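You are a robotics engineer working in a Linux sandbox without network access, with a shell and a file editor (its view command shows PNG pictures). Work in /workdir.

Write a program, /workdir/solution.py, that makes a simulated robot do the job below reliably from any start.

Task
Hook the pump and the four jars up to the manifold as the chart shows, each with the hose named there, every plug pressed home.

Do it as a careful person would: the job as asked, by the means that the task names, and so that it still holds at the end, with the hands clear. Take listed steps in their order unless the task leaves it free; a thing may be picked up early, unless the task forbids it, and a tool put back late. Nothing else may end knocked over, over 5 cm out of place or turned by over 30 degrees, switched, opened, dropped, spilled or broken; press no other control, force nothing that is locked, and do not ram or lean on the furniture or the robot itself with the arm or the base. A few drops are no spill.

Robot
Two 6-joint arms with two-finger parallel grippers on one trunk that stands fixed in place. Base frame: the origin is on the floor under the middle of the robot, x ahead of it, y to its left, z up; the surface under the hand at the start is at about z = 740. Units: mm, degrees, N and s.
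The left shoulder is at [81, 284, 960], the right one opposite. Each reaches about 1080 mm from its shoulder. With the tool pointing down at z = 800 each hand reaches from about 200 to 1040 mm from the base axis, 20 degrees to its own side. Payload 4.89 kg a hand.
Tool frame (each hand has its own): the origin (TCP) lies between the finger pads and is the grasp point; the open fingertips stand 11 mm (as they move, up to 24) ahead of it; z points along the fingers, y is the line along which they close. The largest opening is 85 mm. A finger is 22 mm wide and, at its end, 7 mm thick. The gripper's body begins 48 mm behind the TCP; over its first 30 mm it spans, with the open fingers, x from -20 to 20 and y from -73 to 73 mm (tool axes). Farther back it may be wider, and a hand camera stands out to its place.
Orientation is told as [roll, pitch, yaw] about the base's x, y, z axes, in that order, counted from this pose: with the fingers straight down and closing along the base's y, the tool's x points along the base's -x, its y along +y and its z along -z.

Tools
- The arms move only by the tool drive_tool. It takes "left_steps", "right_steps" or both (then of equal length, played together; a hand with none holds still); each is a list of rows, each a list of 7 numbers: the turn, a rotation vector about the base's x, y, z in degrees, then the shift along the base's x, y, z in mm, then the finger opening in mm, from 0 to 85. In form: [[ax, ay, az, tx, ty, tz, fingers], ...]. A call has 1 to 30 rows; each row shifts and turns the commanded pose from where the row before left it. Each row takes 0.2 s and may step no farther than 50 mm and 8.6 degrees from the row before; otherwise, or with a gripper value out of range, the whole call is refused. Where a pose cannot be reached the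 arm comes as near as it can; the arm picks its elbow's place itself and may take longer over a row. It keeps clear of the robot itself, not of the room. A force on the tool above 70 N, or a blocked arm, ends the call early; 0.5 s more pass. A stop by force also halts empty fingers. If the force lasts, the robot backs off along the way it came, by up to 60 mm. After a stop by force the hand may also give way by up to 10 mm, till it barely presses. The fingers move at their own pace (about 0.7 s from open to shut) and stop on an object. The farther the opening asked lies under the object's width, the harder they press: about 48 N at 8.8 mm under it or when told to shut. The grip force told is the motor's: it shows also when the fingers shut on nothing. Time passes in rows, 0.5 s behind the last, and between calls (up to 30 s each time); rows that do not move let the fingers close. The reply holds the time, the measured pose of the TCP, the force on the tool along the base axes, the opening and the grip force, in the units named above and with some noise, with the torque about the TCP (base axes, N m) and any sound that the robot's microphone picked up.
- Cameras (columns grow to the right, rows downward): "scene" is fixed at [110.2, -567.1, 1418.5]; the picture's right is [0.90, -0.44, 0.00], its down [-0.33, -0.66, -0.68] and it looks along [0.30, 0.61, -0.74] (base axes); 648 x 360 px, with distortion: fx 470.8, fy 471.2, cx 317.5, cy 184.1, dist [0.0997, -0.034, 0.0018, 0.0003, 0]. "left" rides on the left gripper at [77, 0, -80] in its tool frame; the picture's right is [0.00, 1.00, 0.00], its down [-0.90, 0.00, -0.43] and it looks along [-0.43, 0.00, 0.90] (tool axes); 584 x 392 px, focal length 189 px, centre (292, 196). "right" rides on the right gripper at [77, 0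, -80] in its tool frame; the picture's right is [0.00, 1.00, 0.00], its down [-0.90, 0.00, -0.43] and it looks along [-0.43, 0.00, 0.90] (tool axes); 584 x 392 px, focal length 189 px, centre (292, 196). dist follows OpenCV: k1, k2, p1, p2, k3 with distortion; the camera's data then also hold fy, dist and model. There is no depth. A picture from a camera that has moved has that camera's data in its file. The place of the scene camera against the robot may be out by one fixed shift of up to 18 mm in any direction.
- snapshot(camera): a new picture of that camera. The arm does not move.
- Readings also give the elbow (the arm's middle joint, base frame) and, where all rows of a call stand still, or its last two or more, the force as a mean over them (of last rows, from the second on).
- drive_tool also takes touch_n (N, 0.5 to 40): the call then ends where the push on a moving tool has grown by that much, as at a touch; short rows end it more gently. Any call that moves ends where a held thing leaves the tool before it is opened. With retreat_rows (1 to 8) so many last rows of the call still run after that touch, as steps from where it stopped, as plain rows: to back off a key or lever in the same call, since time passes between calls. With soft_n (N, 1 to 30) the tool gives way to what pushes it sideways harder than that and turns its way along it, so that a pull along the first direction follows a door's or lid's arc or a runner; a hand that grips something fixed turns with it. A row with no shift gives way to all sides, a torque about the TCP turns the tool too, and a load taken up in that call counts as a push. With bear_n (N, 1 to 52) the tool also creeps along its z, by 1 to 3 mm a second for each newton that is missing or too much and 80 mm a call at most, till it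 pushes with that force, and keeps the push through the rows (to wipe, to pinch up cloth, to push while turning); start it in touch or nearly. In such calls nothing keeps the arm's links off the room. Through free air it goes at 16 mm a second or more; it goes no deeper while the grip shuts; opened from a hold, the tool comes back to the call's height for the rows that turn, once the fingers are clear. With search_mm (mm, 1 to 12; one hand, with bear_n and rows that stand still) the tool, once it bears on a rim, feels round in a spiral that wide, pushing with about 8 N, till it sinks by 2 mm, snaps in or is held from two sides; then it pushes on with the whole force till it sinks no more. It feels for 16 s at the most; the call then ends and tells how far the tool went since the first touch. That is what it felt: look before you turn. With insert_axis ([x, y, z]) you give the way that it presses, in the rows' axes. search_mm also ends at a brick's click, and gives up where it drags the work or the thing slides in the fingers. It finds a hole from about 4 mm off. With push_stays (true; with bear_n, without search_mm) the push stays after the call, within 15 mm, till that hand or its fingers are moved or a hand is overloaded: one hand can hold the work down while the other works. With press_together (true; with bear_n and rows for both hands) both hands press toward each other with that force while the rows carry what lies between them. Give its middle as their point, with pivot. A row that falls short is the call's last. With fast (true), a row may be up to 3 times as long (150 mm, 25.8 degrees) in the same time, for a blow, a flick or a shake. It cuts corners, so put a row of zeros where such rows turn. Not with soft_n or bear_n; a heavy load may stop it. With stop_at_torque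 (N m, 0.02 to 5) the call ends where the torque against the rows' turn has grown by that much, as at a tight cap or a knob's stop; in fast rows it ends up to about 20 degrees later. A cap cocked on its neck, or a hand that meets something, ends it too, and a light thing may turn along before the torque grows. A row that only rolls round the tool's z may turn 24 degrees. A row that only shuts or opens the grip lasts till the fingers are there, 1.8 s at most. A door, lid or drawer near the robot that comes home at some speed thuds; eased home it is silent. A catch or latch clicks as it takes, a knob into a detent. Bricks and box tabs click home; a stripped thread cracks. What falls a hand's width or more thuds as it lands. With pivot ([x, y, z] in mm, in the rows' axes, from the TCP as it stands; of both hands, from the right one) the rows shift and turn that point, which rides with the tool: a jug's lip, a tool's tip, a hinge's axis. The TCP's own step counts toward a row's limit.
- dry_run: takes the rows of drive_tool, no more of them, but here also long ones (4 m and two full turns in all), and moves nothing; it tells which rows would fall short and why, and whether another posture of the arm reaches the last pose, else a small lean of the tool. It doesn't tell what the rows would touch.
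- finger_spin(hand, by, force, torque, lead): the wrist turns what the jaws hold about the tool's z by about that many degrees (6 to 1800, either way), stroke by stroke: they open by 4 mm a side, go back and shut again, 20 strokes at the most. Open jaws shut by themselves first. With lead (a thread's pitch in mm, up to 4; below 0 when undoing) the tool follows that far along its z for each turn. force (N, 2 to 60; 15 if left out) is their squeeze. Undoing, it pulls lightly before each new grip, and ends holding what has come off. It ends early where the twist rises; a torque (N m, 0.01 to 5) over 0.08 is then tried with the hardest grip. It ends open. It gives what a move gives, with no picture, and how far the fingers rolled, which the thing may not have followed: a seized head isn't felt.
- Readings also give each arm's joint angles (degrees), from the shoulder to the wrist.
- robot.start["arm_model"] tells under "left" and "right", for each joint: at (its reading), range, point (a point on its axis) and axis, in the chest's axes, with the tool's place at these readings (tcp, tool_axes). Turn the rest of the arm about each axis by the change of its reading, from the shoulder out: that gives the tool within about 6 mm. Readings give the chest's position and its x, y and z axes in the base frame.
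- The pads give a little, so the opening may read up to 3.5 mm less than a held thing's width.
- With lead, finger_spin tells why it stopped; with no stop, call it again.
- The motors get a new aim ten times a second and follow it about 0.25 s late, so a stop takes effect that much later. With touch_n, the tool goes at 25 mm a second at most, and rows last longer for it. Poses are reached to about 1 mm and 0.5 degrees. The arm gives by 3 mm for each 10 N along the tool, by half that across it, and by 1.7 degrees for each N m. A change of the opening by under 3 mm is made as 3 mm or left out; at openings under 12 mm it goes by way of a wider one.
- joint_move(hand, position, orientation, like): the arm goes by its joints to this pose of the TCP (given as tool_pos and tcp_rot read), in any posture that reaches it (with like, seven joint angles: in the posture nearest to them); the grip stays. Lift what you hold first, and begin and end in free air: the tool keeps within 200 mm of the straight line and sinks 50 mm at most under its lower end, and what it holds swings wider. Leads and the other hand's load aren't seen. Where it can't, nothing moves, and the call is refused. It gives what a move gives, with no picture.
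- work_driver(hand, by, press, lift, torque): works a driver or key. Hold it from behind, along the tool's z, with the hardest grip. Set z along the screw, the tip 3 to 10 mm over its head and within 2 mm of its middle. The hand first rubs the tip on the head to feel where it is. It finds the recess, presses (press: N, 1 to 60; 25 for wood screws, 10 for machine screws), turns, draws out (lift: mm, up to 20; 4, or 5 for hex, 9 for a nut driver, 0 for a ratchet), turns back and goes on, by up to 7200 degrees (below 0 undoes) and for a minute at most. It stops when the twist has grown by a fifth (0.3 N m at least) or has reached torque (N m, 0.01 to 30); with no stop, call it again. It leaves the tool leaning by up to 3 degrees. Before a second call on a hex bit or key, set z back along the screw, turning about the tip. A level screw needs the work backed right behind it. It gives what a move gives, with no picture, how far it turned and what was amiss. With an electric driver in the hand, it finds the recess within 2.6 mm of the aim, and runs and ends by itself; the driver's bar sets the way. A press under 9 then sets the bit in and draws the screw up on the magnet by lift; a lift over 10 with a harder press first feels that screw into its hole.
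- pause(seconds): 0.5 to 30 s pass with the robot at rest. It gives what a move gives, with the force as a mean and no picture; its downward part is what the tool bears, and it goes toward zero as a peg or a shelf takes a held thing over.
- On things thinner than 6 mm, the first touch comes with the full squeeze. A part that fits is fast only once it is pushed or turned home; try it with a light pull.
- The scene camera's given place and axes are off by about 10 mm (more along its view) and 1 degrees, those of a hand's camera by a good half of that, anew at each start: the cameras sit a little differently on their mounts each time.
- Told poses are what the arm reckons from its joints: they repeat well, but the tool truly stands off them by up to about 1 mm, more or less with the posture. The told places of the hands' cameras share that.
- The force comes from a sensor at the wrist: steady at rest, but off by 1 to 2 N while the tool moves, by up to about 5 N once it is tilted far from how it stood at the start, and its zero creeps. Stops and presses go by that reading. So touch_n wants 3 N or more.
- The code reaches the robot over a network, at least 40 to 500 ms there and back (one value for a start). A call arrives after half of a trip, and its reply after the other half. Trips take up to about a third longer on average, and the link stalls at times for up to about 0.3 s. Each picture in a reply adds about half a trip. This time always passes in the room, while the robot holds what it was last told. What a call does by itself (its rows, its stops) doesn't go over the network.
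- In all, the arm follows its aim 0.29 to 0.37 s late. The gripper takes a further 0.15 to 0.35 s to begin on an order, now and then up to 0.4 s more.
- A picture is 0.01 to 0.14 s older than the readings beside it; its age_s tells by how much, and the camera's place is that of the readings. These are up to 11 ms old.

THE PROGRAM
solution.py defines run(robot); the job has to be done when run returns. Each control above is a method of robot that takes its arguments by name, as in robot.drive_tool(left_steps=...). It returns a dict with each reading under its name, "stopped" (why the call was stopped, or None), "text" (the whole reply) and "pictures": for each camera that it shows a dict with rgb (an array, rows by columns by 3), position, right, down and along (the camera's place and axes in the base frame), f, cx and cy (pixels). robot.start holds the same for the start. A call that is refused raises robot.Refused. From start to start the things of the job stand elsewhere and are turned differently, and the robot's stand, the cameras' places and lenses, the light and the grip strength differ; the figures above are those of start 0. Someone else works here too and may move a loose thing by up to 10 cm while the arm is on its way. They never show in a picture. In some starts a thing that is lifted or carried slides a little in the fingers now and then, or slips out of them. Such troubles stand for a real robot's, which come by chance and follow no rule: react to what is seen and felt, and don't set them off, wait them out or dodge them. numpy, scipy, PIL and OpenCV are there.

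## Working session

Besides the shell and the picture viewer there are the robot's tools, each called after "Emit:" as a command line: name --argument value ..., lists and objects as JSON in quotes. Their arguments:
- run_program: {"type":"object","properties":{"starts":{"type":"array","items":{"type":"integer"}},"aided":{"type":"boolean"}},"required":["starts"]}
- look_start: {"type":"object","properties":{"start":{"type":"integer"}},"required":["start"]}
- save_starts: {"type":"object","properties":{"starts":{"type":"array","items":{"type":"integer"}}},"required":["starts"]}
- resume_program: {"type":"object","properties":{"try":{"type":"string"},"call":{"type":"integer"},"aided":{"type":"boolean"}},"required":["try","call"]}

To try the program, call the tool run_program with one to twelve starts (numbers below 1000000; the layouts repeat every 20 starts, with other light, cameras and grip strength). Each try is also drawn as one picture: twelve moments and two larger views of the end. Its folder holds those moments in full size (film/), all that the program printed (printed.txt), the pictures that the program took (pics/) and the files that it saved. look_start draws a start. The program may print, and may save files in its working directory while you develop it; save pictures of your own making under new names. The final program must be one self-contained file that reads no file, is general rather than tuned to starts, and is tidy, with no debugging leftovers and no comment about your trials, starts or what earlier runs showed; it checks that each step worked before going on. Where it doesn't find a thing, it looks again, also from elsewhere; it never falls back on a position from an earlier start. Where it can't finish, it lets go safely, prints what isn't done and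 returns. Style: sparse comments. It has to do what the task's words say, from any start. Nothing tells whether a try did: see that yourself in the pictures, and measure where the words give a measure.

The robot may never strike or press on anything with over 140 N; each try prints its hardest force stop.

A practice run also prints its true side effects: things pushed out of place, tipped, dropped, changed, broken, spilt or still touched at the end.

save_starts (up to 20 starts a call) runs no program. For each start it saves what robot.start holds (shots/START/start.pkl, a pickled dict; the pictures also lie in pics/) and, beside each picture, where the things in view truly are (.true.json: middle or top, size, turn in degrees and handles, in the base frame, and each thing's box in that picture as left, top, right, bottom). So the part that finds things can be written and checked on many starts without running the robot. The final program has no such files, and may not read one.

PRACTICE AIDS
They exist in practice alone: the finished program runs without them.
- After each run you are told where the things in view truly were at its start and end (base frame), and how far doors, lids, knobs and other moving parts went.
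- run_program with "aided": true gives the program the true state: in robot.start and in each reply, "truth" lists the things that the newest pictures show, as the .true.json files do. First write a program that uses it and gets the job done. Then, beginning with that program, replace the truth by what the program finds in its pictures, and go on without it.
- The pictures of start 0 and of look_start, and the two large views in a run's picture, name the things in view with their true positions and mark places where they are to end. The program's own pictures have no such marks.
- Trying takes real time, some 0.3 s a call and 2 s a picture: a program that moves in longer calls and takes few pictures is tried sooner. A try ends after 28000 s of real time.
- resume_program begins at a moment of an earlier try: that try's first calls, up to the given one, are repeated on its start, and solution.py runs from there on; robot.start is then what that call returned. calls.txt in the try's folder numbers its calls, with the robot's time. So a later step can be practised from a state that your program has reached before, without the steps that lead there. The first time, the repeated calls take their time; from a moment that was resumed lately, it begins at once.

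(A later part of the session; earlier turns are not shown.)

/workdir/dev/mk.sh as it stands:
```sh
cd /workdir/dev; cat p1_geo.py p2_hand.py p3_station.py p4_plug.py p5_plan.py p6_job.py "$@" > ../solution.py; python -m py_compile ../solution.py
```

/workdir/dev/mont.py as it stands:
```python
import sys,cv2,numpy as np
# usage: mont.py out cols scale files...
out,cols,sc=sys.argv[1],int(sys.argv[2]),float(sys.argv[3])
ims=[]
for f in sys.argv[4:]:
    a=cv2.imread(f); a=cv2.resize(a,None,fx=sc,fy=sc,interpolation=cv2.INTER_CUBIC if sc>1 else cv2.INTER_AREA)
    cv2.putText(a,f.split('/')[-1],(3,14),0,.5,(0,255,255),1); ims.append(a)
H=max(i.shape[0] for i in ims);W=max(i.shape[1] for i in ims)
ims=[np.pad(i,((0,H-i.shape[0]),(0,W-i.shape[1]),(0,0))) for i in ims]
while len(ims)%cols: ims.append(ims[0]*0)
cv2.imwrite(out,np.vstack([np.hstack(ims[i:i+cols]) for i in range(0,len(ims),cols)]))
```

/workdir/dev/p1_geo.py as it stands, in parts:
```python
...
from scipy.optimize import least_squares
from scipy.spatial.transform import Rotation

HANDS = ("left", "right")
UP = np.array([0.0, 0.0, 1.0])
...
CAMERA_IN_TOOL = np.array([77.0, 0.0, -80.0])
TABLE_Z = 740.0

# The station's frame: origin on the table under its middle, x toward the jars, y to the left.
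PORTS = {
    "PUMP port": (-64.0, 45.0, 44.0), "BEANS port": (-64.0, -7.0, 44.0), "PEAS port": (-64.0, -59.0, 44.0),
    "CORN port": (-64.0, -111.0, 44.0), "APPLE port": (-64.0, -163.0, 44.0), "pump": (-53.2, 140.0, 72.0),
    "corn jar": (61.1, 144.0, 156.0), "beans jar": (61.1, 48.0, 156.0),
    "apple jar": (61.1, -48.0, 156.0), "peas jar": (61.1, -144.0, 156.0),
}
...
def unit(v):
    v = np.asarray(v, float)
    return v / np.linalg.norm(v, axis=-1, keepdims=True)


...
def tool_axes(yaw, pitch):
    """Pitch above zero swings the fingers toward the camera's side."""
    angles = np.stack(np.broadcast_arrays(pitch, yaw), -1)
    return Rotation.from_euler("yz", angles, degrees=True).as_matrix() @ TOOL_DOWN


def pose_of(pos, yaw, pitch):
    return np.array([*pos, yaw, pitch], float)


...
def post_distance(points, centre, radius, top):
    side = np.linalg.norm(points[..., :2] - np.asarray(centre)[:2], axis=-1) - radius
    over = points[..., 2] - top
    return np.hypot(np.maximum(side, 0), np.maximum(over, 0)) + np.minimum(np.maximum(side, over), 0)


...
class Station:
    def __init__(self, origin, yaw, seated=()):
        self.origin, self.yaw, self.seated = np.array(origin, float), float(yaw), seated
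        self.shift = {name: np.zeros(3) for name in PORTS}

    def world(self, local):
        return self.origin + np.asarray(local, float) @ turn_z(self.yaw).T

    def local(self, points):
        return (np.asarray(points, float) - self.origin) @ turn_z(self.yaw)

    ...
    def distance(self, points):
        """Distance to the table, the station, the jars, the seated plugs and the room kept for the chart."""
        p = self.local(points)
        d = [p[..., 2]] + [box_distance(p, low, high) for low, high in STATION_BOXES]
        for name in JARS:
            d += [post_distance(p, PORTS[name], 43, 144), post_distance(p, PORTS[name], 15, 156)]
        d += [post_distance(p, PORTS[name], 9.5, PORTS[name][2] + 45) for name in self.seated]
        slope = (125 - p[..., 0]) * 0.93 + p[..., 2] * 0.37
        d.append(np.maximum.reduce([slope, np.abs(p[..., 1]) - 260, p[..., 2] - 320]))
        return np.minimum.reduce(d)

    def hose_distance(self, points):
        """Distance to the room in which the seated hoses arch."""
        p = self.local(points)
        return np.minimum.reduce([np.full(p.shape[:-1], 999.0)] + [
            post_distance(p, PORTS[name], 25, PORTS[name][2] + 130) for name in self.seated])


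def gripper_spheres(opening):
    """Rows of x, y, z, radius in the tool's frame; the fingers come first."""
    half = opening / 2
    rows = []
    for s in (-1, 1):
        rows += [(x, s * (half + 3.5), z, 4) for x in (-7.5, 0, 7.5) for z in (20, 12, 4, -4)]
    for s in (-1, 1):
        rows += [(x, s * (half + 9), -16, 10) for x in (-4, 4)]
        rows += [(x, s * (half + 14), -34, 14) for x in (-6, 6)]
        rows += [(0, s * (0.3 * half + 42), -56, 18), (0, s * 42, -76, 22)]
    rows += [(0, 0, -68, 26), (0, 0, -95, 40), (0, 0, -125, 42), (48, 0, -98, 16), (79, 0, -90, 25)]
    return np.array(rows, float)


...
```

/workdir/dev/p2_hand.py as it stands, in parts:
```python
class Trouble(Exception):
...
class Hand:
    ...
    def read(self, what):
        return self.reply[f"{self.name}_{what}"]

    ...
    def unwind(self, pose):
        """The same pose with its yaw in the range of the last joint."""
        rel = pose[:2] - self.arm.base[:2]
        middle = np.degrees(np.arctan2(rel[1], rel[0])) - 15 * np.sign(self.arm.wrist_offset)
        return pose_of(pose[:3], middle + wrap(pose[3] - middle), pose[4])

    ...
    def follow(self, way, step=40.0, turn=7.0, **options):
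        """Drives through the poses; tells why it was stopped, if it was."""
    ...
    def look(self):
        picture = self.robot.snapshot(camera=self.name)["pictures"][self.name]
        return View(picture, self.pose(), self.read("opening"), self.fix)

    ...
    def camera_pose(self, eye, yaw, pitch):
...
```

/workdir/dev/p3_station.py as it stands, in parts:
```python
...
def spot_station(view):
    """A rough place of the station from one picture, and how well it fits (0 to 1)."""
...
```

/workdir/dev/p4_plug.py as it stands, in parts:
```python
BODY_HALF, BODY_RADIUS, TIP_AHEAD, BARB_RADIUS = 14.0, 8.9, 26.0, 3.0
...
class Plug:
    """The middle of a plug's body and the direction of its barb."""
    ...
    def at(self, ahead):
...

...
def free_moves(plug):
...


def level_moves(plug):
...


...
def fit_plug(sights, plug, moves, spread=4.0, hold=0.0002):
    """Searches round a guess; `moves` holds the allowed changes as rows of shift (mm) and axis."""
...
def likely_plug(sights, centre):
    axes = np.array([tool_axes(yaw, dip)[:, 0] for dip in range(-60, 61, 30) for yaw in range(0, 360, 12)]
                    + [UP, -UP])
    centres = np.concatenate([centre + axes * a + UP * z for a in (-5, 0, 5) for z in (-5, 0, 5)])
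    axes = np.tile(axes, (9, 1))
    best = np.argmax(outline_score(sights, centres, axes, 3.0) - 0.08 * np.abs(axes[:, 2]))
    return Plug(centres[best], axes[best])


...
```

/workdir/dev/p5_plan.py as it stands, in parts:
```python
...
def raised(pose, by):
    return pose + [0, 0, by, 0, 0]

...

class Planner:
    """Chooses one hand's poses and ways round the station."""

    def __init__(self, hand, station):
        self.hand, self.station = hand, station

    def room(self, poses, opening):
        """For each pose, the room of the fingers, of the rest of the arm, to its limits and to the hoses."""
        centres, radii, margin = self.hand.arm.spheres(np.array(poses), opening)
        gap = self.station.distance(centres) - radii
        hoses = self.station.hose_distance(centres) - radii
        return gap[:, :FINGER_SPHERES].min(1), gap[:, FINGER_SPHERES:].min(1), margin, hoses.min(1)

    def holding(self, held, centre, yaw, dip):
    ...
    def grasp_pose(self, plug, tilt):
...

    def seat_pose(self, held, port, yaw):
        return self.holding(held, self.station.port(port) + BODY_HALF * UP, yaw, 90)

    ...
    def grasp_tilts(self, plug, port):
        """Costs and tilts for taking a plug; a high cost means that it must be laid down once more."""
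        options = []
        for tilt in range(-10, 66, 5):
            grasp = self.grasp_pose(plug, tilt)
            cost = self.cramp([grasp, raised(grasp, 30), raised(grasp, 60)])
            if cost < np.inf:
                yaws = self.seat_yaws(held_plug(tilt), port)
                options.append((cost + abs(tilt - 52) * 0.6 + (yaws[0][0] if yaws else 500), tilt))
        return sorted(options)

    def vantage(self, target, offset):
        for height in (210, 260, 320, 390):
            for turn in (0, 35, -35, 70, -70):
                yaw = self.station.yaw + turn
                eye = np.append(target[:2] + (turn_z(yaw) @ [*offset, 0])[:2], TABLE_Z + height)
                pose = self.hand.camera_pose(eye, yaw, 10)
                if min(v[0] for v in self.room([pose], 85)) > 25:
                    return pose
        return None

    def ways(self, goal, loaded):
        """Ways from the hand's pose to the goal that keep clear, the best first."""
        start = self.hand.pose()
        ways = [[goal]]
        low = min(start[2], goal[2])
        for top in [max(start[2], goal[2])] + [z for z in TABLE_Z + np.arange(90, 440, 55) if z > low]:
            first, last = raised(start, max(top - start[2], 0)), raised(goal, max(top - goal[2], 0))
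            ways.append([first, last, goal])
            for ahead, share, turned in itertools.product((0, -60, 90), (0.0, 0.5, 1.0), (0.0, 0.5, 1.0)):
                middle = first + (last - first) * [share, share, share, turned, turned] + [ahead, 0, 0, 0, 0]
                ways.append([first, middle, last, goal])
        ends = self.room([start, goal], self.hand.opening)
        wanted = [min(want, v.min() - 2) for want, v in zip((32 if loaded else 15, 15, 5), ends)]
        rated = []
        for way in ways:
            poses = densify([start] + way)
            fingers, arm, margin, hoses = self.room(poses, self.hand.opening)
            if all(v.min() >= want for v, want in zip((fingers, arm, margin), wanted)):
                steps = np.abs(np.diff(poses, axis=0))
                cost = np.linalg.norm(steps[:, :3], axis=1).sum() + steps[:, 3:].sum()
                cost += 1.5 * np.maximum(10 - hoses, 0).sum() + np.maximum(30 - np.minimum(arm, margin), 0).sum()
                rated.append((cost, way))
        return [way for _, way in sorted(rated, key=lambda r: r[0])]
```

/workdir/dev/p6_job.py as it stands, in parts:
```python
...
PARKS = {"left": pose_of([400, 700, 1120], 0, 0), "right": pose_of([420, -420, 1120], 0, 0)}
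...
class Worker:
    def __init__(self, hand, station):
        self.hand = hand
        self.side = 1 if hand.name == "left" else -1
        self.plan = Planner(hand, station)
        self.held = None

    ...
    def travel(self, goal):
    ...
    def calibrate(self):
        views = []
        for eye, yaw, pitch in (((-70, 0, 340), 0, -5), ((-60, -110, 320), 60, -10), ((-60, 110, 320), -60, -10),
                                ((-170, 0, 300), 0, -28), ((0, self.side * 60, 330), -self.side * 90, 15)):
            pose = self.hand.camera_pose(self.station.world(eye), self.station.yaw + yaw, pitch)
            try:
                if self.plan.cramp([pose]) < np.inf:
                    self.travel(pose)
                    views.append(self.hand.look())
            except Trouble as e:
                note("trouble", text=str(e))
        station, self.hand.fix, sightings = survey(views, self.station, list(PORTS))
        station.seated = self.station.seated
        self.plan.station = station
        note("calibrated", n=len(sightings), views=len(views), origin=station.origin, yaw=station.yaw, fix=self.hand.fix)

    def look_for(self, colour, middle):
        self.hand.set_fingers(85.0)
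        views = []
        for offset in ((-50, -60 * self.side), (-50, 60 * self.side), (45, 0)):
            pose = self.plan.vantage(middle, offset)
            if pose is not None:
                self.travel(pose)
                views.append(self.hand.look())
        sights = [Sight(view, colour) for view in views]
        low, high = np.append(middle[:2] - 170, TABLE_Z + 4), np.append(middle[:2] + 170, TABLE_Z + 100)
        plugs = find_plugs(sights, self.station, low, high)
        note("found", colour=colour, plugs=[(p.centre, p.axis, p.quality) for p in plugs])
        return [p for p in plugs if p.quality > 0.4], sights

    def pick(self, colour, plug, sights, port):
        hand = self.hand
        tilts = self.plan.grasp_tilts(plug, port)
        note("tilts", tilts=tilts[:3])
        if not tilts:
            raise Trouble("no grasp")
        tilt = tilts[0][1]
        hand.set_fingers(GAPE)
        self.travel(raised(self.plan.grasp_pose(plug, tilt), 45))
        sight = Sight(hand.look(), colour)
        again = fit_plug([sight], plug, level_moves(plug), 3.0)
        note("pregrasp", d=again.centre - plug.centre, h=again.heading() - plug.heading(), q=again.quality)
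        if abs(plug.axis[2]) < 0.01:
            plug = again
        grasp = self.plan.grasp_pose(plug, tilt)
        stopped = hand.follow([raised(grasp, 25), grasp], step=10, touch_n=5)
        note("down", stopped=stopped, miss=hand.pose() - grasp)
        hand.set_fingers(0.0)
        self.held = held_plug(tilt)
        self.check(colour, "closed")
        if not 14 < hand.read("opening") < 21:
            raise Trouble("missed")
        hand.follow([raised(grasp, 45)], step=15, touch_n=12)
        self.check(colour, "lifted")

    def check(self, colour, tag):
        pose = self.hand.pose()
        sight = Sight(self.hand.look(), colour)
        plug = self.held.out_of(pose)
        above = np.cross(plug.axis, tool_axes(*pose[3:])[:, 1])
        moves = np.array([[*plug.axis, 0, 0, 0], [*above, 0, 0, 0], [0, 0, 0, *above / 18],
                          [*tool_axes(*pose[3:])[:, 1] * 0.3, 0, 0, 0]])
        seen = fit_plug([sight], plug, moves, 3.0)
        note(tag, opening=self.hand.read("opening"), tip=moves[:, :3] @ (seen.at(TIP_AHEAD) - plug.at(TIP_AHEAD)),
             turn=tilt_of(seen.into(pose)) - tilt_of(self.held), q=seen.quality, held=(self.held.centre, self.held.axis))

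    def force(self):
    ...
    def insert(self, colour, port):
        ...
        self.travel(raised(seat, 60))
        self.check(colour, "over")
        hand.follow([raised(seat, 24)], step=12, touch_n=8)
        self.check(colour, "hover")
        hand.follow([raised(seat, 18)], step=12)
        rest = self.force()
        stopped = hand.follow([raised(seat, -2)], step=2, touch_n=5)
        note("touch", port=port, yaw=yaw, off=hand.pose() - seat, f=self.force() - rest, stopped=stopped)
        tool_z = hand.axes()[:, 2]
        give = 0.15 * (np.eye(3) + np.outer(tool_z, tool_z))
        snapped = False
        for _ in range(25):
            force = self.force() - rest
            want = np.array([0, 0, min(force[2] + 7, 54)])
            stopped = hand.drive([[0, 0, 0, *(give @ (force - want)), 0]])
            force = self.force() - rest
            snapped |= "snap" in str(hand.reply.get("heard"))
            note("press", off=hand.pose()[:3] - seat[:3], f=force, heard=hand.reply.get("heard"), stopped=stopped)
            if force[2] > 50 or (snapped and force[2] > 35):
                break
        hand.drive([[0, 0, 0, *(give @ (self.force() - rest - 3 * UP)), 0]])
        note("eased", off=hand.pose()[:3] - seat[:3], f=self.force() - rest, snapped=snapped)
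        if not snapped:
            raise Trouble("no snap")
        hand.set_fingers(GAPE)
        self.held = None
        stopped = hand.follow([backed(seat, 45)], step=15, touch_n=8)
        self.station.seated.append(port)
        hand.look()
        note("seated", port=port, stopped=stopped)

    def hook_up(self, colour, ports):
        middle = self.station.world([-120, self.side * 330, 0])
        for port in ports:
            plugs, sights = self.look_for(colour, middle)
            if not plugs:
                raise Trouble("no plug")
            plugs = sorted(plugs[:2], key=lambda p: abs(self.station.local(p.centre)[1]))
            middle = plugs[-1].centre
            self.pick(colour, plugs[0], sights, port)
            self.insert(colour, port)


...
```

```bash
cd /workdir/runs/006_start0; cut -c1-260 notes.txt | grep -v travel; ls pics | tail -12; cd pics; python ../../../dev/mont.py /tmp/a.png 3 1 $(ls *.png | tail -9)
```

```text
c18 t27 p6 calibrated n=46 views=5 origin=[438.9, 172.7, 740.9] yaw=4.3 fix=[-2.1, 1.4, 3.8, 0.2, -0.1, 0.1]
c35 t60 p11 calibrated n=47 views=5 origin=[438.6, 171.8, 740.4] yaw=4.1 fix=[-0.4, 6.4, 22.7, -0.1, -0.2, 0.1]
c45 t75 p14 found colour=black plugs=(([298.6, 473.0, 756.4], [-1.0, -0.07, 0.0], 0.71), ([300.6, 435.0, 756.4], [-1.0, -0.06, 0.0], 0.68))
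c45 t75 p14 tilts tilts=((8.7, 50), (9.3, 55), (11.7, 45))
c49 t82 p15 pregrasp d=[-0.02, -0.6, 0.0] h=[-0.13, 0.0] q=0.79
c50 t85 p15 down stopped=None miss=[0.26, 0.25, -0.7, 0.28, 0.3]
c52 t87 p16 closed opening=18.5 tip=[0.95, 0.36, 0.0, 0.06] turn=-7.4 q=0.65 held=([-3.0, 0.0, 23.1], [0.64, 0.0, 0.77])
c54 t90 p17 lifted opening=18.5 tip=[1.9, 2.0, 0.0, 0.1] turn=-8.7 q=0.88 held=([-3.0, 0.0, 23.1], [0.64, 0.0, 0.77])
c57 t100 p18 over opening=18.5 tip=[2.8, 8.7, 0.0, 0.1] turn=2.2 q=0.57 held=([-3.0, 0.0, 23.1], [0.64, 0.0, 0.77])
c59 t103 p19 hover opening=18.5 tip=[2.6, 10.0, 0.0, -0.1] turn=6.0 q=0.56 held=([-3.0, 0.0, 23.1], [0.64, 0.0, 0.77])
c61 t107 p19 touch port=pump yaw=54.1 off=[0.5, 0.1, 8.9, 0.6, -0.1] f=[0.7, 0.3, -2.2] stopped=stopped in row 8 (left hand): the force on the tool changed by as much as was asked; the commanded pose now lies on the row's line, as far along as the tool got
c62 t108 p19 press off=[0.8, -0.0, 9.0] f=[-0.8, -2.2, 2.4] heard=None stopped=None
c63 t110 p19 press off=[0.7, 0.1, 8.9] f=[0.2, -2.9, 4.5] heard=None stopped=None
c64 t111 p19 press off=[1.0, -0.1, 7.8] f=[-2.4, -1.9, 8.5] heard=None stopped=None
c65 t112 p19 press off=[0.9, -0.0, 6.5] f=[-3.0, -1.3, 8.9] heard=None stopped=None
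c66 t113 p19 press off=[0.7, 0.1, 6.3] f=[-1.2, -2.4, 11.4] heard=None stopped=None
c67 t114 p19 press off=[0.6, -0.2, 5.6] f=[-1.3, -2.4, 15.0] heard=None stopped=None
c68 t116 p19 press off=[0.6, -0.2, 5.6] f=[-1.5, -2.1, 17.2] heard=None stopped=None
c69 t117 p19 press off=[0.4, -0.2, 4.9] f=[-2.6, -2.3, 21.5] heard=None stopped=None
c70 t118 p19 press off=[0.4, -0.1, 4.1] f=[-1.9, -1.3, 21.6] heard=None stopped=None
c71 t120 p19 press off=[0.3, -0.3, 3.9] f=[-2.0, 0.6, 25.9] heard=None stopped=None
c72 t121 p19 press off=[0.4, -0.3, 1.1] f=[-1.9, -1.4, 23.4] heard=snap stopped=None
c73 t122 p19 press off=[0.53, 0.06, -0.17] f=[-1.8, -1.6, 23.4] heard=None stopped=None
c74 t123 p19 press off=[0.53, 0.06, -0.27] f=[-3.0, -1.2, 28.9] heard=None stopped=None
c75 t124 p19 press off=[0.53, 0.06, -0.37] f=[-3.3, -1.3, 31.4] heard=None stopped=None
c76 t125 p19 press off=[0.53, 0.06, -0.47] f=[-0.2, -2.7, 34.2] heard=None stopped=None
c77 t127 p19 press off=[0.43, 0.06, -0.67] f=[-4.3, -0.1, 41.2] heard=None stopped=None
c78 t128 p19 eased off=[0.43, 0.16, -0.47] f=[9.7, 2.9, 12.7] snapped=True
c81 t133 p20 seated port=pump stopped=None
c91 t152 p23 found colour=black plugs=(([298.4, 455.3, 744.1], [-0.72, 0.68, -0.13], 0.34))
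c91 t152 p23 CRASH text=Traceback (most recent call last):
  File "solution.py", line 959, in run
    _run(_Spy(robot))
    ~~~~^^^^^^^^^^^^^
  File "solution.py", line 901, in run
    workers[name].hook_up(colour, ports)
    ~~~~~~~~~~~~~~~~~~~~~^^^^^^^^^^^^^^^
  File "solution.py", line 880, in hook_up
    raise Trouble("no plug")
<run_path>.Trouble: no plug

072_left.json
072_left.png
074_left.json
074_left.png
100_left.json
100_left.png
106_left.json
106_left.png
109_left.json
109_left.png
112_left.json
112_left.png
```

View /tmp/a.png

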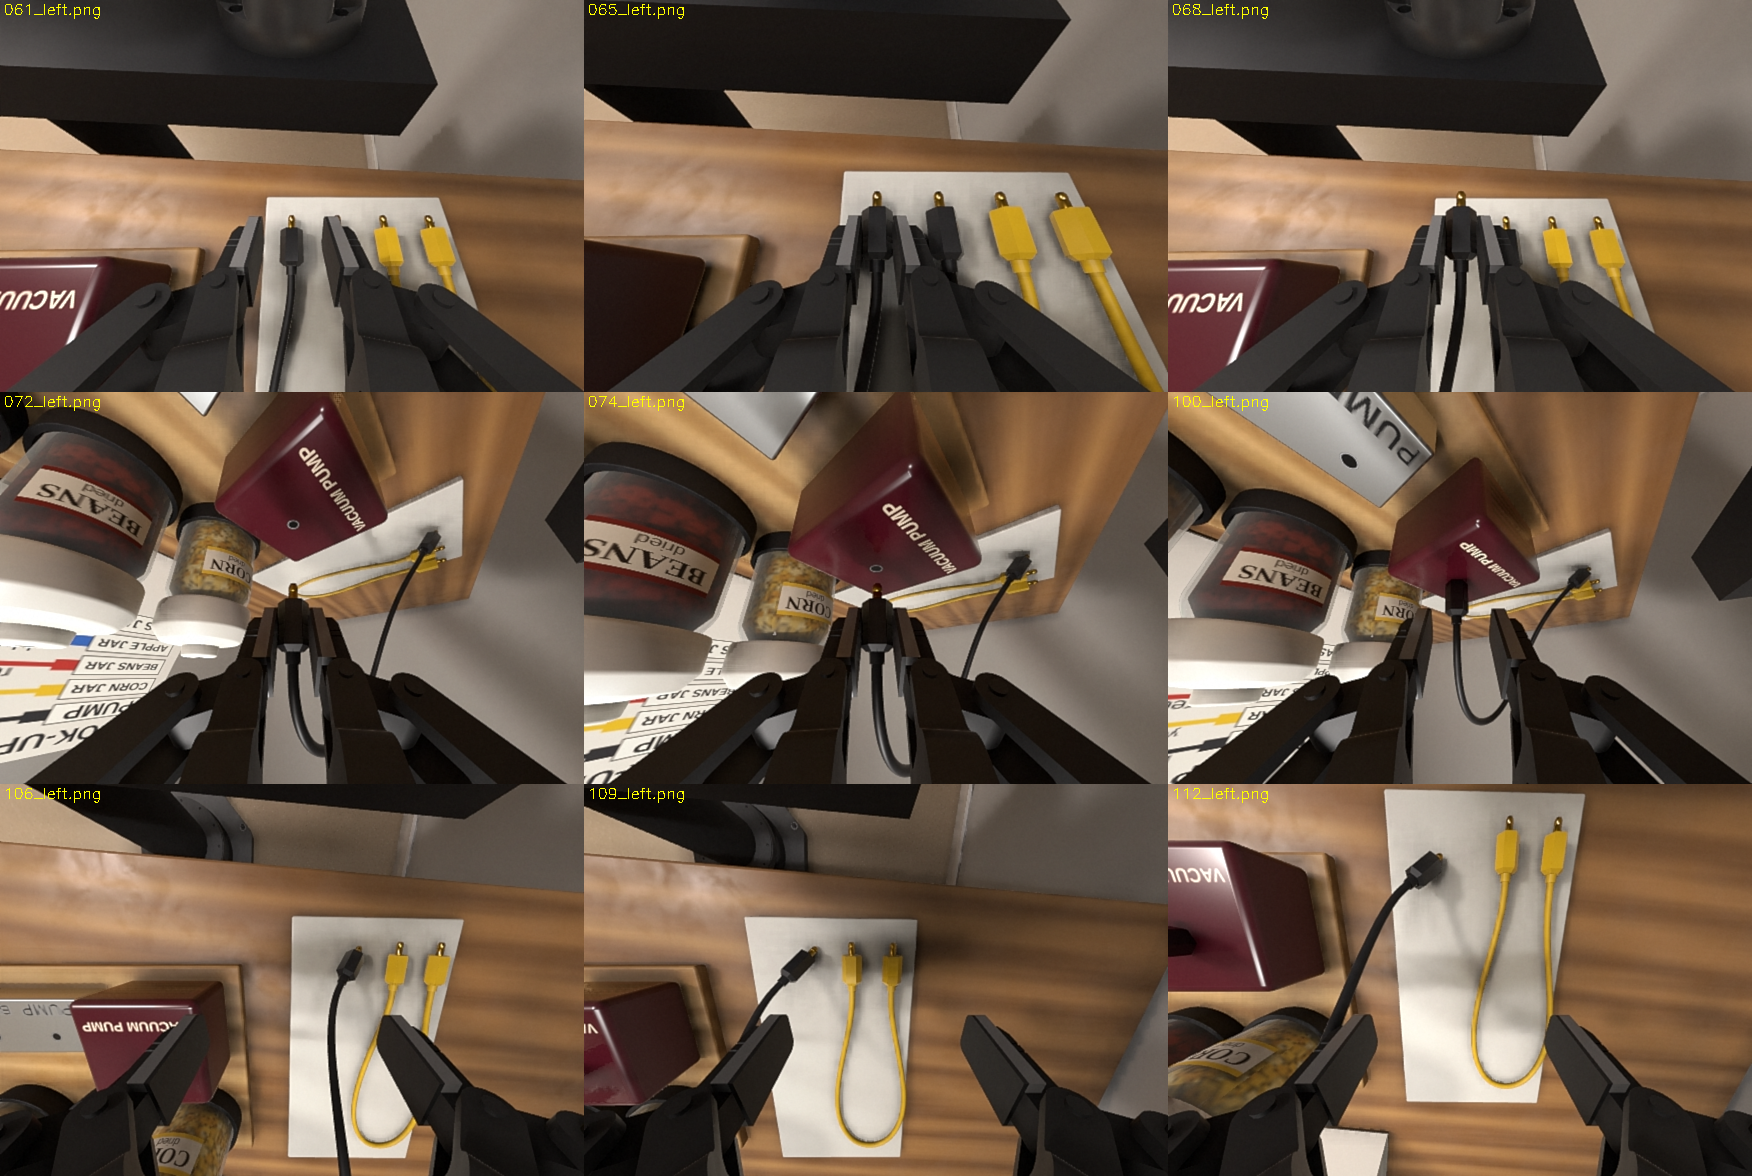

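```bash
cd /workdir/dev; python - <<'E'
s=open('p1_geo.py').read()
s=s.replace('''    def __init__(self, origin, yaw, seated=()):
        self.origin, self.yaw, self.seated = np.array(origin, float), float(yaw), seated
''','''    def __init__(self, origin, yaw):
        self.origin, self.yaw = np.array(origin, float), float(yaw)
''')
s=s.replace('''the jars, the seated plugs and the room''','''the jars and the room''')
s=s.replace('''        d += [post_distance(p, PORTS[name], 9.5, PORTS[name][2] + 45) for name in self.seated]
''','')
a=s.index('    def hose_distance'); b=s.index('\ndef gripper_spheres')
s=s[:a]+s[b:]
s=s.replace("from scipy.spatial.transform","from scipy.spatial import cKDTree\nfrom scipy.spatial.transform")
open('p1_geo.py','w').write(s)

s=open('p5_plan.py').read()
s=s.replace('''class Planner:
    """Chooses one hand's poses and ways round the station."""

    def __init__(self, hand, station):
        self.hand, self.station = hand, station
''','''class Hose:
    """What is known of one hose: the ports that it is seated in and where its loose plug was last."""

    def __init__(self, colour, length, hand, ports):
        self.colour, self.length, self.hand, self.ports = colour, length, hand, ports
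        self.seated, self.loose, self.carried = [], None, False

    def arch(self, station):
        """Points along the curve in which the hose is likely to stand."""
        ends = [Plug(station.port(name) + BODY_HALF * UP, -UP) for name in self.seated] + [self.loose]
        if not self.seated or ends[1] is None or (self.carried and len(self.seated) < 2):
            return [ends[0].at(-np.arange(0.0, 90.0, 15.0)) for _ in self.seated[:1]]
        t = np.linspace(0, 1, 30)[:, None]
        for handle in range(20, 320, 20):
            a, b = (end.at(-np.array([BODY_HALF, BODY_HALF + handle])) for end in ends[:2])
            curve = (1 - t) ** 3 * a[0] + 3 * t * (1 - t) * ((1 - t) * a[1] + t * b[1]) + t ** 3 * b[0]
            if np.linalg.norm(np.diff(curve, axis=0), axis=1).sum() > self.length:
                break
        return [curve]


class Planner:
    """Chooses one hand's poses and ways round the station and the hoses."""

    def __init__(self, hand, station, hoses):
        self.hand, self.station, self.hoses = hand, station, hoses
''')
s=s.replace('''        gap = self.station.distance(centres) - radii
        hoses = self.station.hose_distance(centres) - radii
''','''        tops = [self.station.port(name) + 45 * UP for hose in self.hoses for name in hose.seated]
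        gap = np.minimum.reduce([self.station.distance(centres)]
                                + [post_distance(centres, top, 9.5, top[2]) for top in tops]) - radii
        arches = [curve for hose in self.hoses for curve in hose.arch(self.station)]
        hoses = cKDTree(np.concatenate(arches + [[1e4 * UP]])).query(centres, distance_upper_bound=150)[0] - radii
''')
a=s.index('    def vantage'); b=s.index('    def ways')
s=s[:a]+'''    def vantages(self, target):
        """Three poses, well apart and clear of the hoses, from which the camera sees the target."""
        x, y, height, turn, pitch = np.array(list(itertools.product(
            range(-150, 101, 50), range(-150, 151, 50), (200, 250, 310, 380), (0, -40, 40, -80, 80), (10, -10)))).T
        eyes = np.stack([target[0] + x, target[1] + y, TABLE_Z + height], -1)
        axes = tool_axes(self.station.yaw + turn, pitch)
        poses = np.column_stack([eyes - axes @ CAMERA_IN_TOOL, self.station.yaw + turn, pitch])
        aside, down, along = CAMERA_AXES @ np.einsum("nij,ni->jn", axes, target - eyes)
        aimed = (np.abs(aside) < 0.5 * along) & (down < 0.0) & (down > -0.55 * along)
        eyes, poses, turn = eyes[aimed], poses[aimed], turn[aimed]
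        fingers, arm, margin, hoses = self.room(poses, 85)
        cost = np.linalg.norm(eyes - target, axis=1) + 0.4 * np.abs(turn) + 4 * np.maximum(60 - hoses, 0)
        cost[(np.minimum(fingers, arm) < 25) | (margin < 25)] = np.inf
        chosen = [cost.argmin()]
        away = eyes[:, :2] - eyes[chosen[0], :2]
        chosen.append(np.where(np.linalg.norm(away, axis=1) > 99, cost, np.inf).argmin())
        across = unit(away[chosen[1]] + 1e-6)[::-1] * [1, -1]
        chosen.append(np.where(np.abs(away @ across) > 69, cost, np.inf).argmin())
        return [self.hand.unwind(poses[i]) for i in chosen if cost[i] < np.inf]

'''+s[b:]
s=s.replace("1.5 * np.maximum(10 - hoses, 0).sum()","1.5 * np.maximum(35 - hoses, 0).sum()")
s=s.replace("def ways(self, goal, loaded)","def ways(self, goal, loaded)")
s=s.replace("[grasp, raised(grasp, 30), raised(grasp, 60)]","[grasp, raised(grasp, 30), raised(grasp, 60), self.poised(plug, tilt)]")
s=s.replace('''    def seat_pose(''','''    def poised(self, plug, tilt, away=45.0):
        """The pose from which the fingers come down on a plug, square to its axis."""
        grasp = self.grasp_pose(plug, tilt)
        return pose_of(grasp[:3] + away * np.cross(plug.axis, tool_axes(*grasp[3:])[:, 1]), *grasp[3:])

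    def seat_pose(''')
open('p5_plan.py','w').write(s)

s=open('p1_geo.py').read()
s=s.replace("TABLE_Z = 740.0\n","CAMERA_AXES = np.array([[0.0, 1.0, 0.0], [-0.9, 0.0, -0.43], [-0.43, 0.0, 0.9]])\nTABLE_Z = 740.0\n")
open('p1_geo.py','w').write(s)

s=open('p6_job.py').read()
a=s.index('CHART'); b=s.index('PARKS')
s=s[:a]+'''# The chart: each hose's colour, length, nearer hand and the two ports that it joins.
CHART = [
    ("black", 330, "left", ("pump", "PUMP port")),
    ("yellow", 470, "left", ("corn jar", "CORN port")),
    ("green", 470, "right", ("PEAS port", "peas jar")),
    ("red", 470, "right", ("BEANS port", "beans jar")),
    ("blue", 470, "right", ("APPLE port", "apple jar")),
]
'''+s[b:]
s=s.replace("def __init__(self, hand, station):","def __init__(self, hand, station, hoses):").replace("Planner(hand, station)","Planner(hand, station, hoses)")
s=s.replace("        station.seated = self.station.seated\n","")
s=s.replace('''        for offset in ((-50, -60 * self.side), (-50, 60 * self.side), (45, 0)):
            pose = self.plan.vantage(middle, offset)
            if pose is not None:
                self.travel(pose)
                views.append(self.hand.look())
''','''        for pose in self.plan.vantages(middle):
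            self.travel(pose)
            views.append(self.hand.look())
''')
s=s.replace("self.travel(raised(self.plan.grasp_pose(plug, tilt), 45))","self.travel(self.plan.poised(plug, tilt))")
s=s.replace('''        again = fit_plug([sight], plug, level_moves(plug), 3.0)
''','''        if abs(plug.axis[2]) < 0.01:
            again = fit_plug([sight], plug, level_moves(plug), 3.0)
        else:
            again = fit_plug([sight, sight] + sights, plug, free_moves(plug), 2.0)
''')
s=s.replace('''        if abs(plug.axis[2]) < 0.01:
            plug = again
''','''        plug = again
''').replace("[raised(grasp, 25), grasp]","[self.plan.poised(plug, tilt, 25), grasp]")
s=s.replace('''        tool_z = hand.axes()[:, 2]
        give = 0.15 * (np.eye(3) + np.outer(tool_z, tool_z))
''','''        give = np.diag([0.12, 0.12, 0.36])
''')
s=s.replace("        self.station.seated.append(port)\n","")
s=s.replace("snapped and force[2] > 35","snapped and force[2] > 25")
a=s.index('    def hook_up')
s=s[:a]+'''    def hook_up(self, hose):
        middle = self.station.world([-120, self.side * 330, 16])
        for port in hose.ports:
            plugs, sights = self.look_for(hose.colour, middle)
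            if not plugs:
                raise Trouble("no plug")
            plugs = sorted(plugs[:2 - len(hose.seated)], key=lambda p: abs(self.station.local(p.centre)[1]))
            middle = plugs[-1].centre
            hose.loose = plugs[-1]
            self.pick(hose.colour, plugs[0], sights, port)
            hose.carried = True
            self.insert(hose.colour, port)
            hose.carried = False
            hose.seated.append(port)
            hose.loose = Plug(middle, unit(middle - self.station.port(port)) * [1, 1, 0] - 0.5 * UP)
            self.hand.robot.snapshot(camera="scene")


def run(robot):
    hands = {name: Hand(robot, name) for name in HANDS}
    hoses = [Hose(*line) for line in CHART]
    hands["left"].follow([PARKS["left"]])
    hands["right"].follow([hands["right"].camera_pose(np.array([330, 180, 1200.0]), 0, -12)])
    station, score = spot_station(hands["right"].look())
    workers = {name: Worker(hand, station, hoses) for name, hand in hands.items()}
    for name in ("right", "left"):
        workers[name].calibrate()
        if name == "right":
            workers[name].travel(PARKS[name])
    for name in HANDS:
        for hose in hoses:
            if hose.hand == name:
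                workers[name].hook_up(hose)
        workers[name].travel(PARKS[name])
'''
open('p6_job.py','w').write(s)
s=open('p4_plug.py').read()
s=s.replace("for dip in range(-60, 61, 30) for yaw","for dip in range(-40, 81, 20) for yaw").replace("- 0.08 * np.abs","- 0.04 * np.abs")
open('p4_plug.py','w').write(s)
E
python - <<'E'
exec(''.join(open(f'/workdir/dev/{p}.py').read() for p in ('p1_geo','p2_hand','p3_station','p4_plug','p5_plan')))
print(np.cross(tool_axes(0,0)[:,0],tool_axes(0,0)[:,1]))
E
```

```text
[ 0.  0. -1.]
```

```bash
cd /workdir/dev; sed -i 's/away \* np.cross(plug.axis, tool_axes(\*grasp\[3:\])\[:, 1\])/away * np.cross(tool_axes(*grasp[3:])[:, 1], plug.axis)/' p5_plan.py; sed -i 's/above = np.cross(plug.axis, tool_axes(\*pose\[3:\])\[:, 1\])/above = np.cross(tool_axes(*pose[3:])[:, 1], plug.axis)/' p6_job.py; sh mk.sh dbg.py
```

```text
(no output)
```

Emit:
run_program --starts '[0]' --aided true

```text
start 0: the program ran to its end; ended at 404 s after 195 calls; force stops 0; side effects: vac hose yellow a is still touched; picture: runs/007_start0/film.png
truly, at the start (base frame, mm): black hose middle [397.0, 460.0, 753.0]; black hose plug middle [292.0, 472.0, 756.0], turned 40.0 degrees; black hose plug middle [294.0, 434.0, 756.0], turned -34.0 degrees; yellow hose middle [426.0, 537.0, 752.0]; yellow hose plug middle [288.0, 548.0, 756.0], turned 17.0 degrees; yellow hose plug middle [290.0, 510.0, 756.0], turned -10.0 degrees; red hose middle [425.0, -212.0, 752.0]; red hose plug middle [291.0, -173.0, 756.0], turned 1.0 degrees; red hose plug middle [286.0, -211.0, 756.0], turned -18.0 degrees; blue hose middle [413.0, -290.0, 752.0]; blue hose plug middle [280.0, -250.0, 756.0], turned 2.0 degrees; blue hose plug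 middle [274.0, -288.0, 756.0], turned -22.0 degrees; green hose middle [437.0, -134.0, 752.0]; green hose plug middle [303.0, -96.0, 756.0], turned 5.0 degrees; green hose plug middle [297.0, -133.0, 756.0], turned -19.0 degrees; corn jar with adapter middle [489.0, 321.0, 825.0], turned -86.0 degrees
truly, at the end (base frame, mm): black hose middle [368.0, 254.0, 904.0]; black hose plug middle [372.0, 212.0, 793.0], turned -127.0 degrees; yellow hose middle [402.0, 207.0, 929.0]; yellow hose plug middle [384.0, 57.0, 795.0], turned 125.0 degrees; yellow hose plug middle [489.0, 320.0, 904.0], turned -174.0 degrees; red hose middle [425.0, -212.0, 752.0]; red hose plug middle [291.0, -173.0, 756.0], turned 1.0 degrees; red hose plug middle [286.0, -211.0, 756.0], turned -18.0 degrees; blue hose middle [413.0, -290.0, 752.0]; blue hose plug middle [280.0, -250.0, 756.0], turned 2.0 degrees; blue hose plug middle [274.0, -288.0, 756.0], turned -22.0 degrees; green hose middle [437.0, -134.0, 752.0]; green hose plug middle [303.0, -96.0, 756.0], turned 5.0 degrees; green hose plug middle [297.0, -133.0, 756.0], turned -19.0 degrees; peas jar with adapter middle [511.0, 33.0, 825.0], turned -86.0 degrees; jar vacuum station middle [439.0, 172.0, 776.0], turned -86.0 degrees
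CRASH Trouble('no snap')
```

```bash
cd /workdir/runs/007_start0; cut -c1-200 notes.txt | grep -v travel | awk '/ press /{n++; if(NR<75)next} {print}' | sed 's/held=.*//' | tail -n +9; cd pics; python ../../../dev/mont.py /tmp/a.png 3 1 $(ls *.png | tail -12)
```

```text
c57 t118 p18 over opening=18.5 tip=[2.8, -7.1, 0.0, -0.0] turn=-2.6 q=0.59 
c59 t121 p19 hover opening=18.5 tip=[3.1, -11.9, 0.0, -0.0] turn=6.7 q=0.53 
c61 t125 p19 touch port=pump yaw=54.1 off=[0.6, -0.1, 9.3, -0.0, -0.3] f=[0.1, 0.0, -2.2] stopped=stopped in row 7 (left hand): the force on the tool changed by as much as was asked; the commanded pos
c70 t136 p19 eased off=[0.26, -0.42, 0.18] f=[3.4, -1.8, 1.9] snapped=True
c73 t140 p20 seated port=pump stopped=None
c84 t168 p23 found colour=black plugs=(([291.3, 465.4, 763.2], [-0.59, 0.44, -0.68], 0.6))
c84 t168 p23 tilts tilts=((23.9, 65), (30.2, 60))
c88 t176 p24 pregrasp d=[3.1, -1.7, 0.6] h=[-0.6, -8.1] q=0.68
c89 t180 p24 down stopped=None miss=[-0.3, -0.27, -0.01, -0.16, -0.05]
c91 t182 p25 closed opening=17.2 tip=[5.6, -7.9, 0.0, 0.2] turn=-3.5 q=0.83 
c93 t185 p26 lifted opening=17.2 tip=[6.4, -9.0, 0.0, 0.2] turn=-6.2 q=0.79 
c96 t201 p27 over opening=17.2 tip=[1.4, -1.3, 0.0, -0.2] turn=-23.4 q=0.61 
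c98 t204 p28 hover opening=17.2 tip=[4.2, -5.8, 0.0, -0.2] turn=-9.7 q=0.71 
c100 t208 p28 touch port=PUMP port yaw=24.1 off=[0.1, 0.5, 7.9, -0.1, 0.3] f=[1.0, -0.6, -2.0] stopped=stopped in row 8 (left hand): the force on the tool changed by as much as was asked; the commande
c110 t220 p28 eased off=[0.2, 0.2, -1.0] f=[7.0, -2.9, 3.4] snapped=True
c113 t225 p29 seated port=PUMP port stopped=None
c124 t253 p32 found colour=yellow plugs=(([294.0, 548.1, 756.5], [-1.0, -0.06, 0.0], 0.91), ([296.2, 510.3, 756.5], [-1.0, -0.06, 0.0], 0.89))
c124 t253 p32 tilts tilts=((1.8, 55), (2.7, 50), (4.8, 60))
c128 t261 p33 pregrasp d=[0.07, 0.11, 0.0] h=[-0.2, 0.0] q=0.9
c129 t264 p33 down stopped=None miss=[0.01, 0.34, 0.6, -0.4, -0.1]
c131 t266 p34 closed opening=18.5 tip=[1.1, -1.8, 0.0, -0.1] turn=-7.1 q=0.93 
c133 t269 p35 lifted opening=18.5 tip=[2.9, -3.5, 0.0, -0.0] turn=-8.8 q=0.94 
c136 t284 p36 over opening=18.5 tip=[0.69, 0.77, 0.0, 0.11] turn=-14.7 q=0.83 
c138 t287 p37 hover opening=18.5 tip=[1.2, -0.8, 0.0, 0.0] turn=-11.5 q=0.81 
c140 t291 p37 touch port=corn jar yaw=4.1 off=[0.1, 0.1, 8.6, -0.2, 0.1] f=[-0.2, 0.1, -2.5] stopped=stopped in row 8 (left hand): the force on the tool changed by as much as was asked; the commanded 
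c150 t303 p37 eased off=[-1.3, -0.2, -0.2] f=[3.8, 1.0, 7.8] snapped=True
c153 t308 p38 seated port=corn jar stopped=None
c164 t336 p41 found colour=yellow plugs=(([309.8, 540.2, 756.5], [-0.86, 0.5, 0.0], 0.84))
c164 t336 p41 tilts tilts=((1.2, 50), (1.8, 55), (4.2, 45))
c168 t345 p42 pregrasp d=[-0.2, 0.02, 0.0] h=[0.63, 0.0] q=0.86
c169 t348 p42 down stopped=None miss=[-0.21, 0.12, 0.34, -0.01, -0.1]
c171 t350 p43 closed opening=18.5 tip=[1.0, -6.3, 0.0, 0.1] turn=0.38 q=0.86 
c173 t353 p44 lifted opening=18.5 tip=[0.9, -6.6, 0.0, 0.0] turn=-2.9 q=0.91 
c176 t378 p45 over opening=18.5 tip=[-5.4, -12.2, 0.0, 0.5] turn=1.4 q=0.24 
c178 t381 p46 hover opening=18.5 tip=[0.3, -4.1, 0.0, -0.3] turn=-1.4 q=0.4 
c180 t385 p46 touch port=CORN port yaw=4.1 off=[0.4, -0.3, 7.5, 0.2, -0.1] f=[0.7, -0.2, -0.4] stopped=stopped in row 8 (left hand): the force on the tool changed by as much as was asked; the commande
c185 t392 p46 press off=[-0.0, 0.1, 4.3] f=[-1.7, 1.3, 19.8] heard=None stopped=None
c186 t393 p46 press off=[-0.3, -0.2, 3.4] f=[-1.3, 3.8, 26.3] heard=None stopped=None
c187 t394 p46 press off=[-0.5, 0.0, 3.2] f=[-0.3, 1.4, 32.8] heard=None stopped=None
c188 t395 p46 press off=[-0.1, -0.1, 1.8] f=[-0.8, 1.6, 35.8] heard=None stopped=None
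c189 t396 p46 press off=[0.17, 0.23, 0.88] f=[0.7, 1.7, 37.6] heard=None stopped=None
c190 t398 p46 press off=[0.4, -0.1, -2.0] f=[0.3, 1.5, 37.9] heard=None stopped=None
c191 t399 p46 press off=[0.2, 0.3, -4.1] f=[2.7, 0.4, 37.9] heard=None stopped=None
c192 t400 p46 press off=[0.4, 0.0, -4.8] f=[0.7, 1.4, 44.8] heard=None stopped=None
c193 t401 p46 press off=[0.3, 0.0, -4.8] f=[-1.1, -1.0, 49.0] heard=None stopped=None
c194 t402 p46 press off=[0.3, 0.0, -4.9] f=[-1.1, -0.3, 54.1] heard=None stopped=None
c195 t403 p46 eased off=[0.9, 0.2, -4.5] f=[4.0, -4.1, 6.2] snapped=False
c195 t403 p46 CRASH text=Traceback (most recent call last):
  File "solution.py", line 997, in run
    _run(_Spy(robot))
    ~~~~^^^^^^^^^^^^^
  File "solution.py", line 939, in run
    workers[name].hook_up(hose)
    ~~~~~~~~~~~~~~~~~~~~~^^^^^^
  File "solution.py", line 918, in hook_up
    self.insert(hose.colour, port)
    ~~~~~~~~~~~^^^^^^^^^^^^^^^^^^^
  File "solution.py", line 900, in insert
    raise Trouble("no snap")
<run_path>.Trouble: no snap
```

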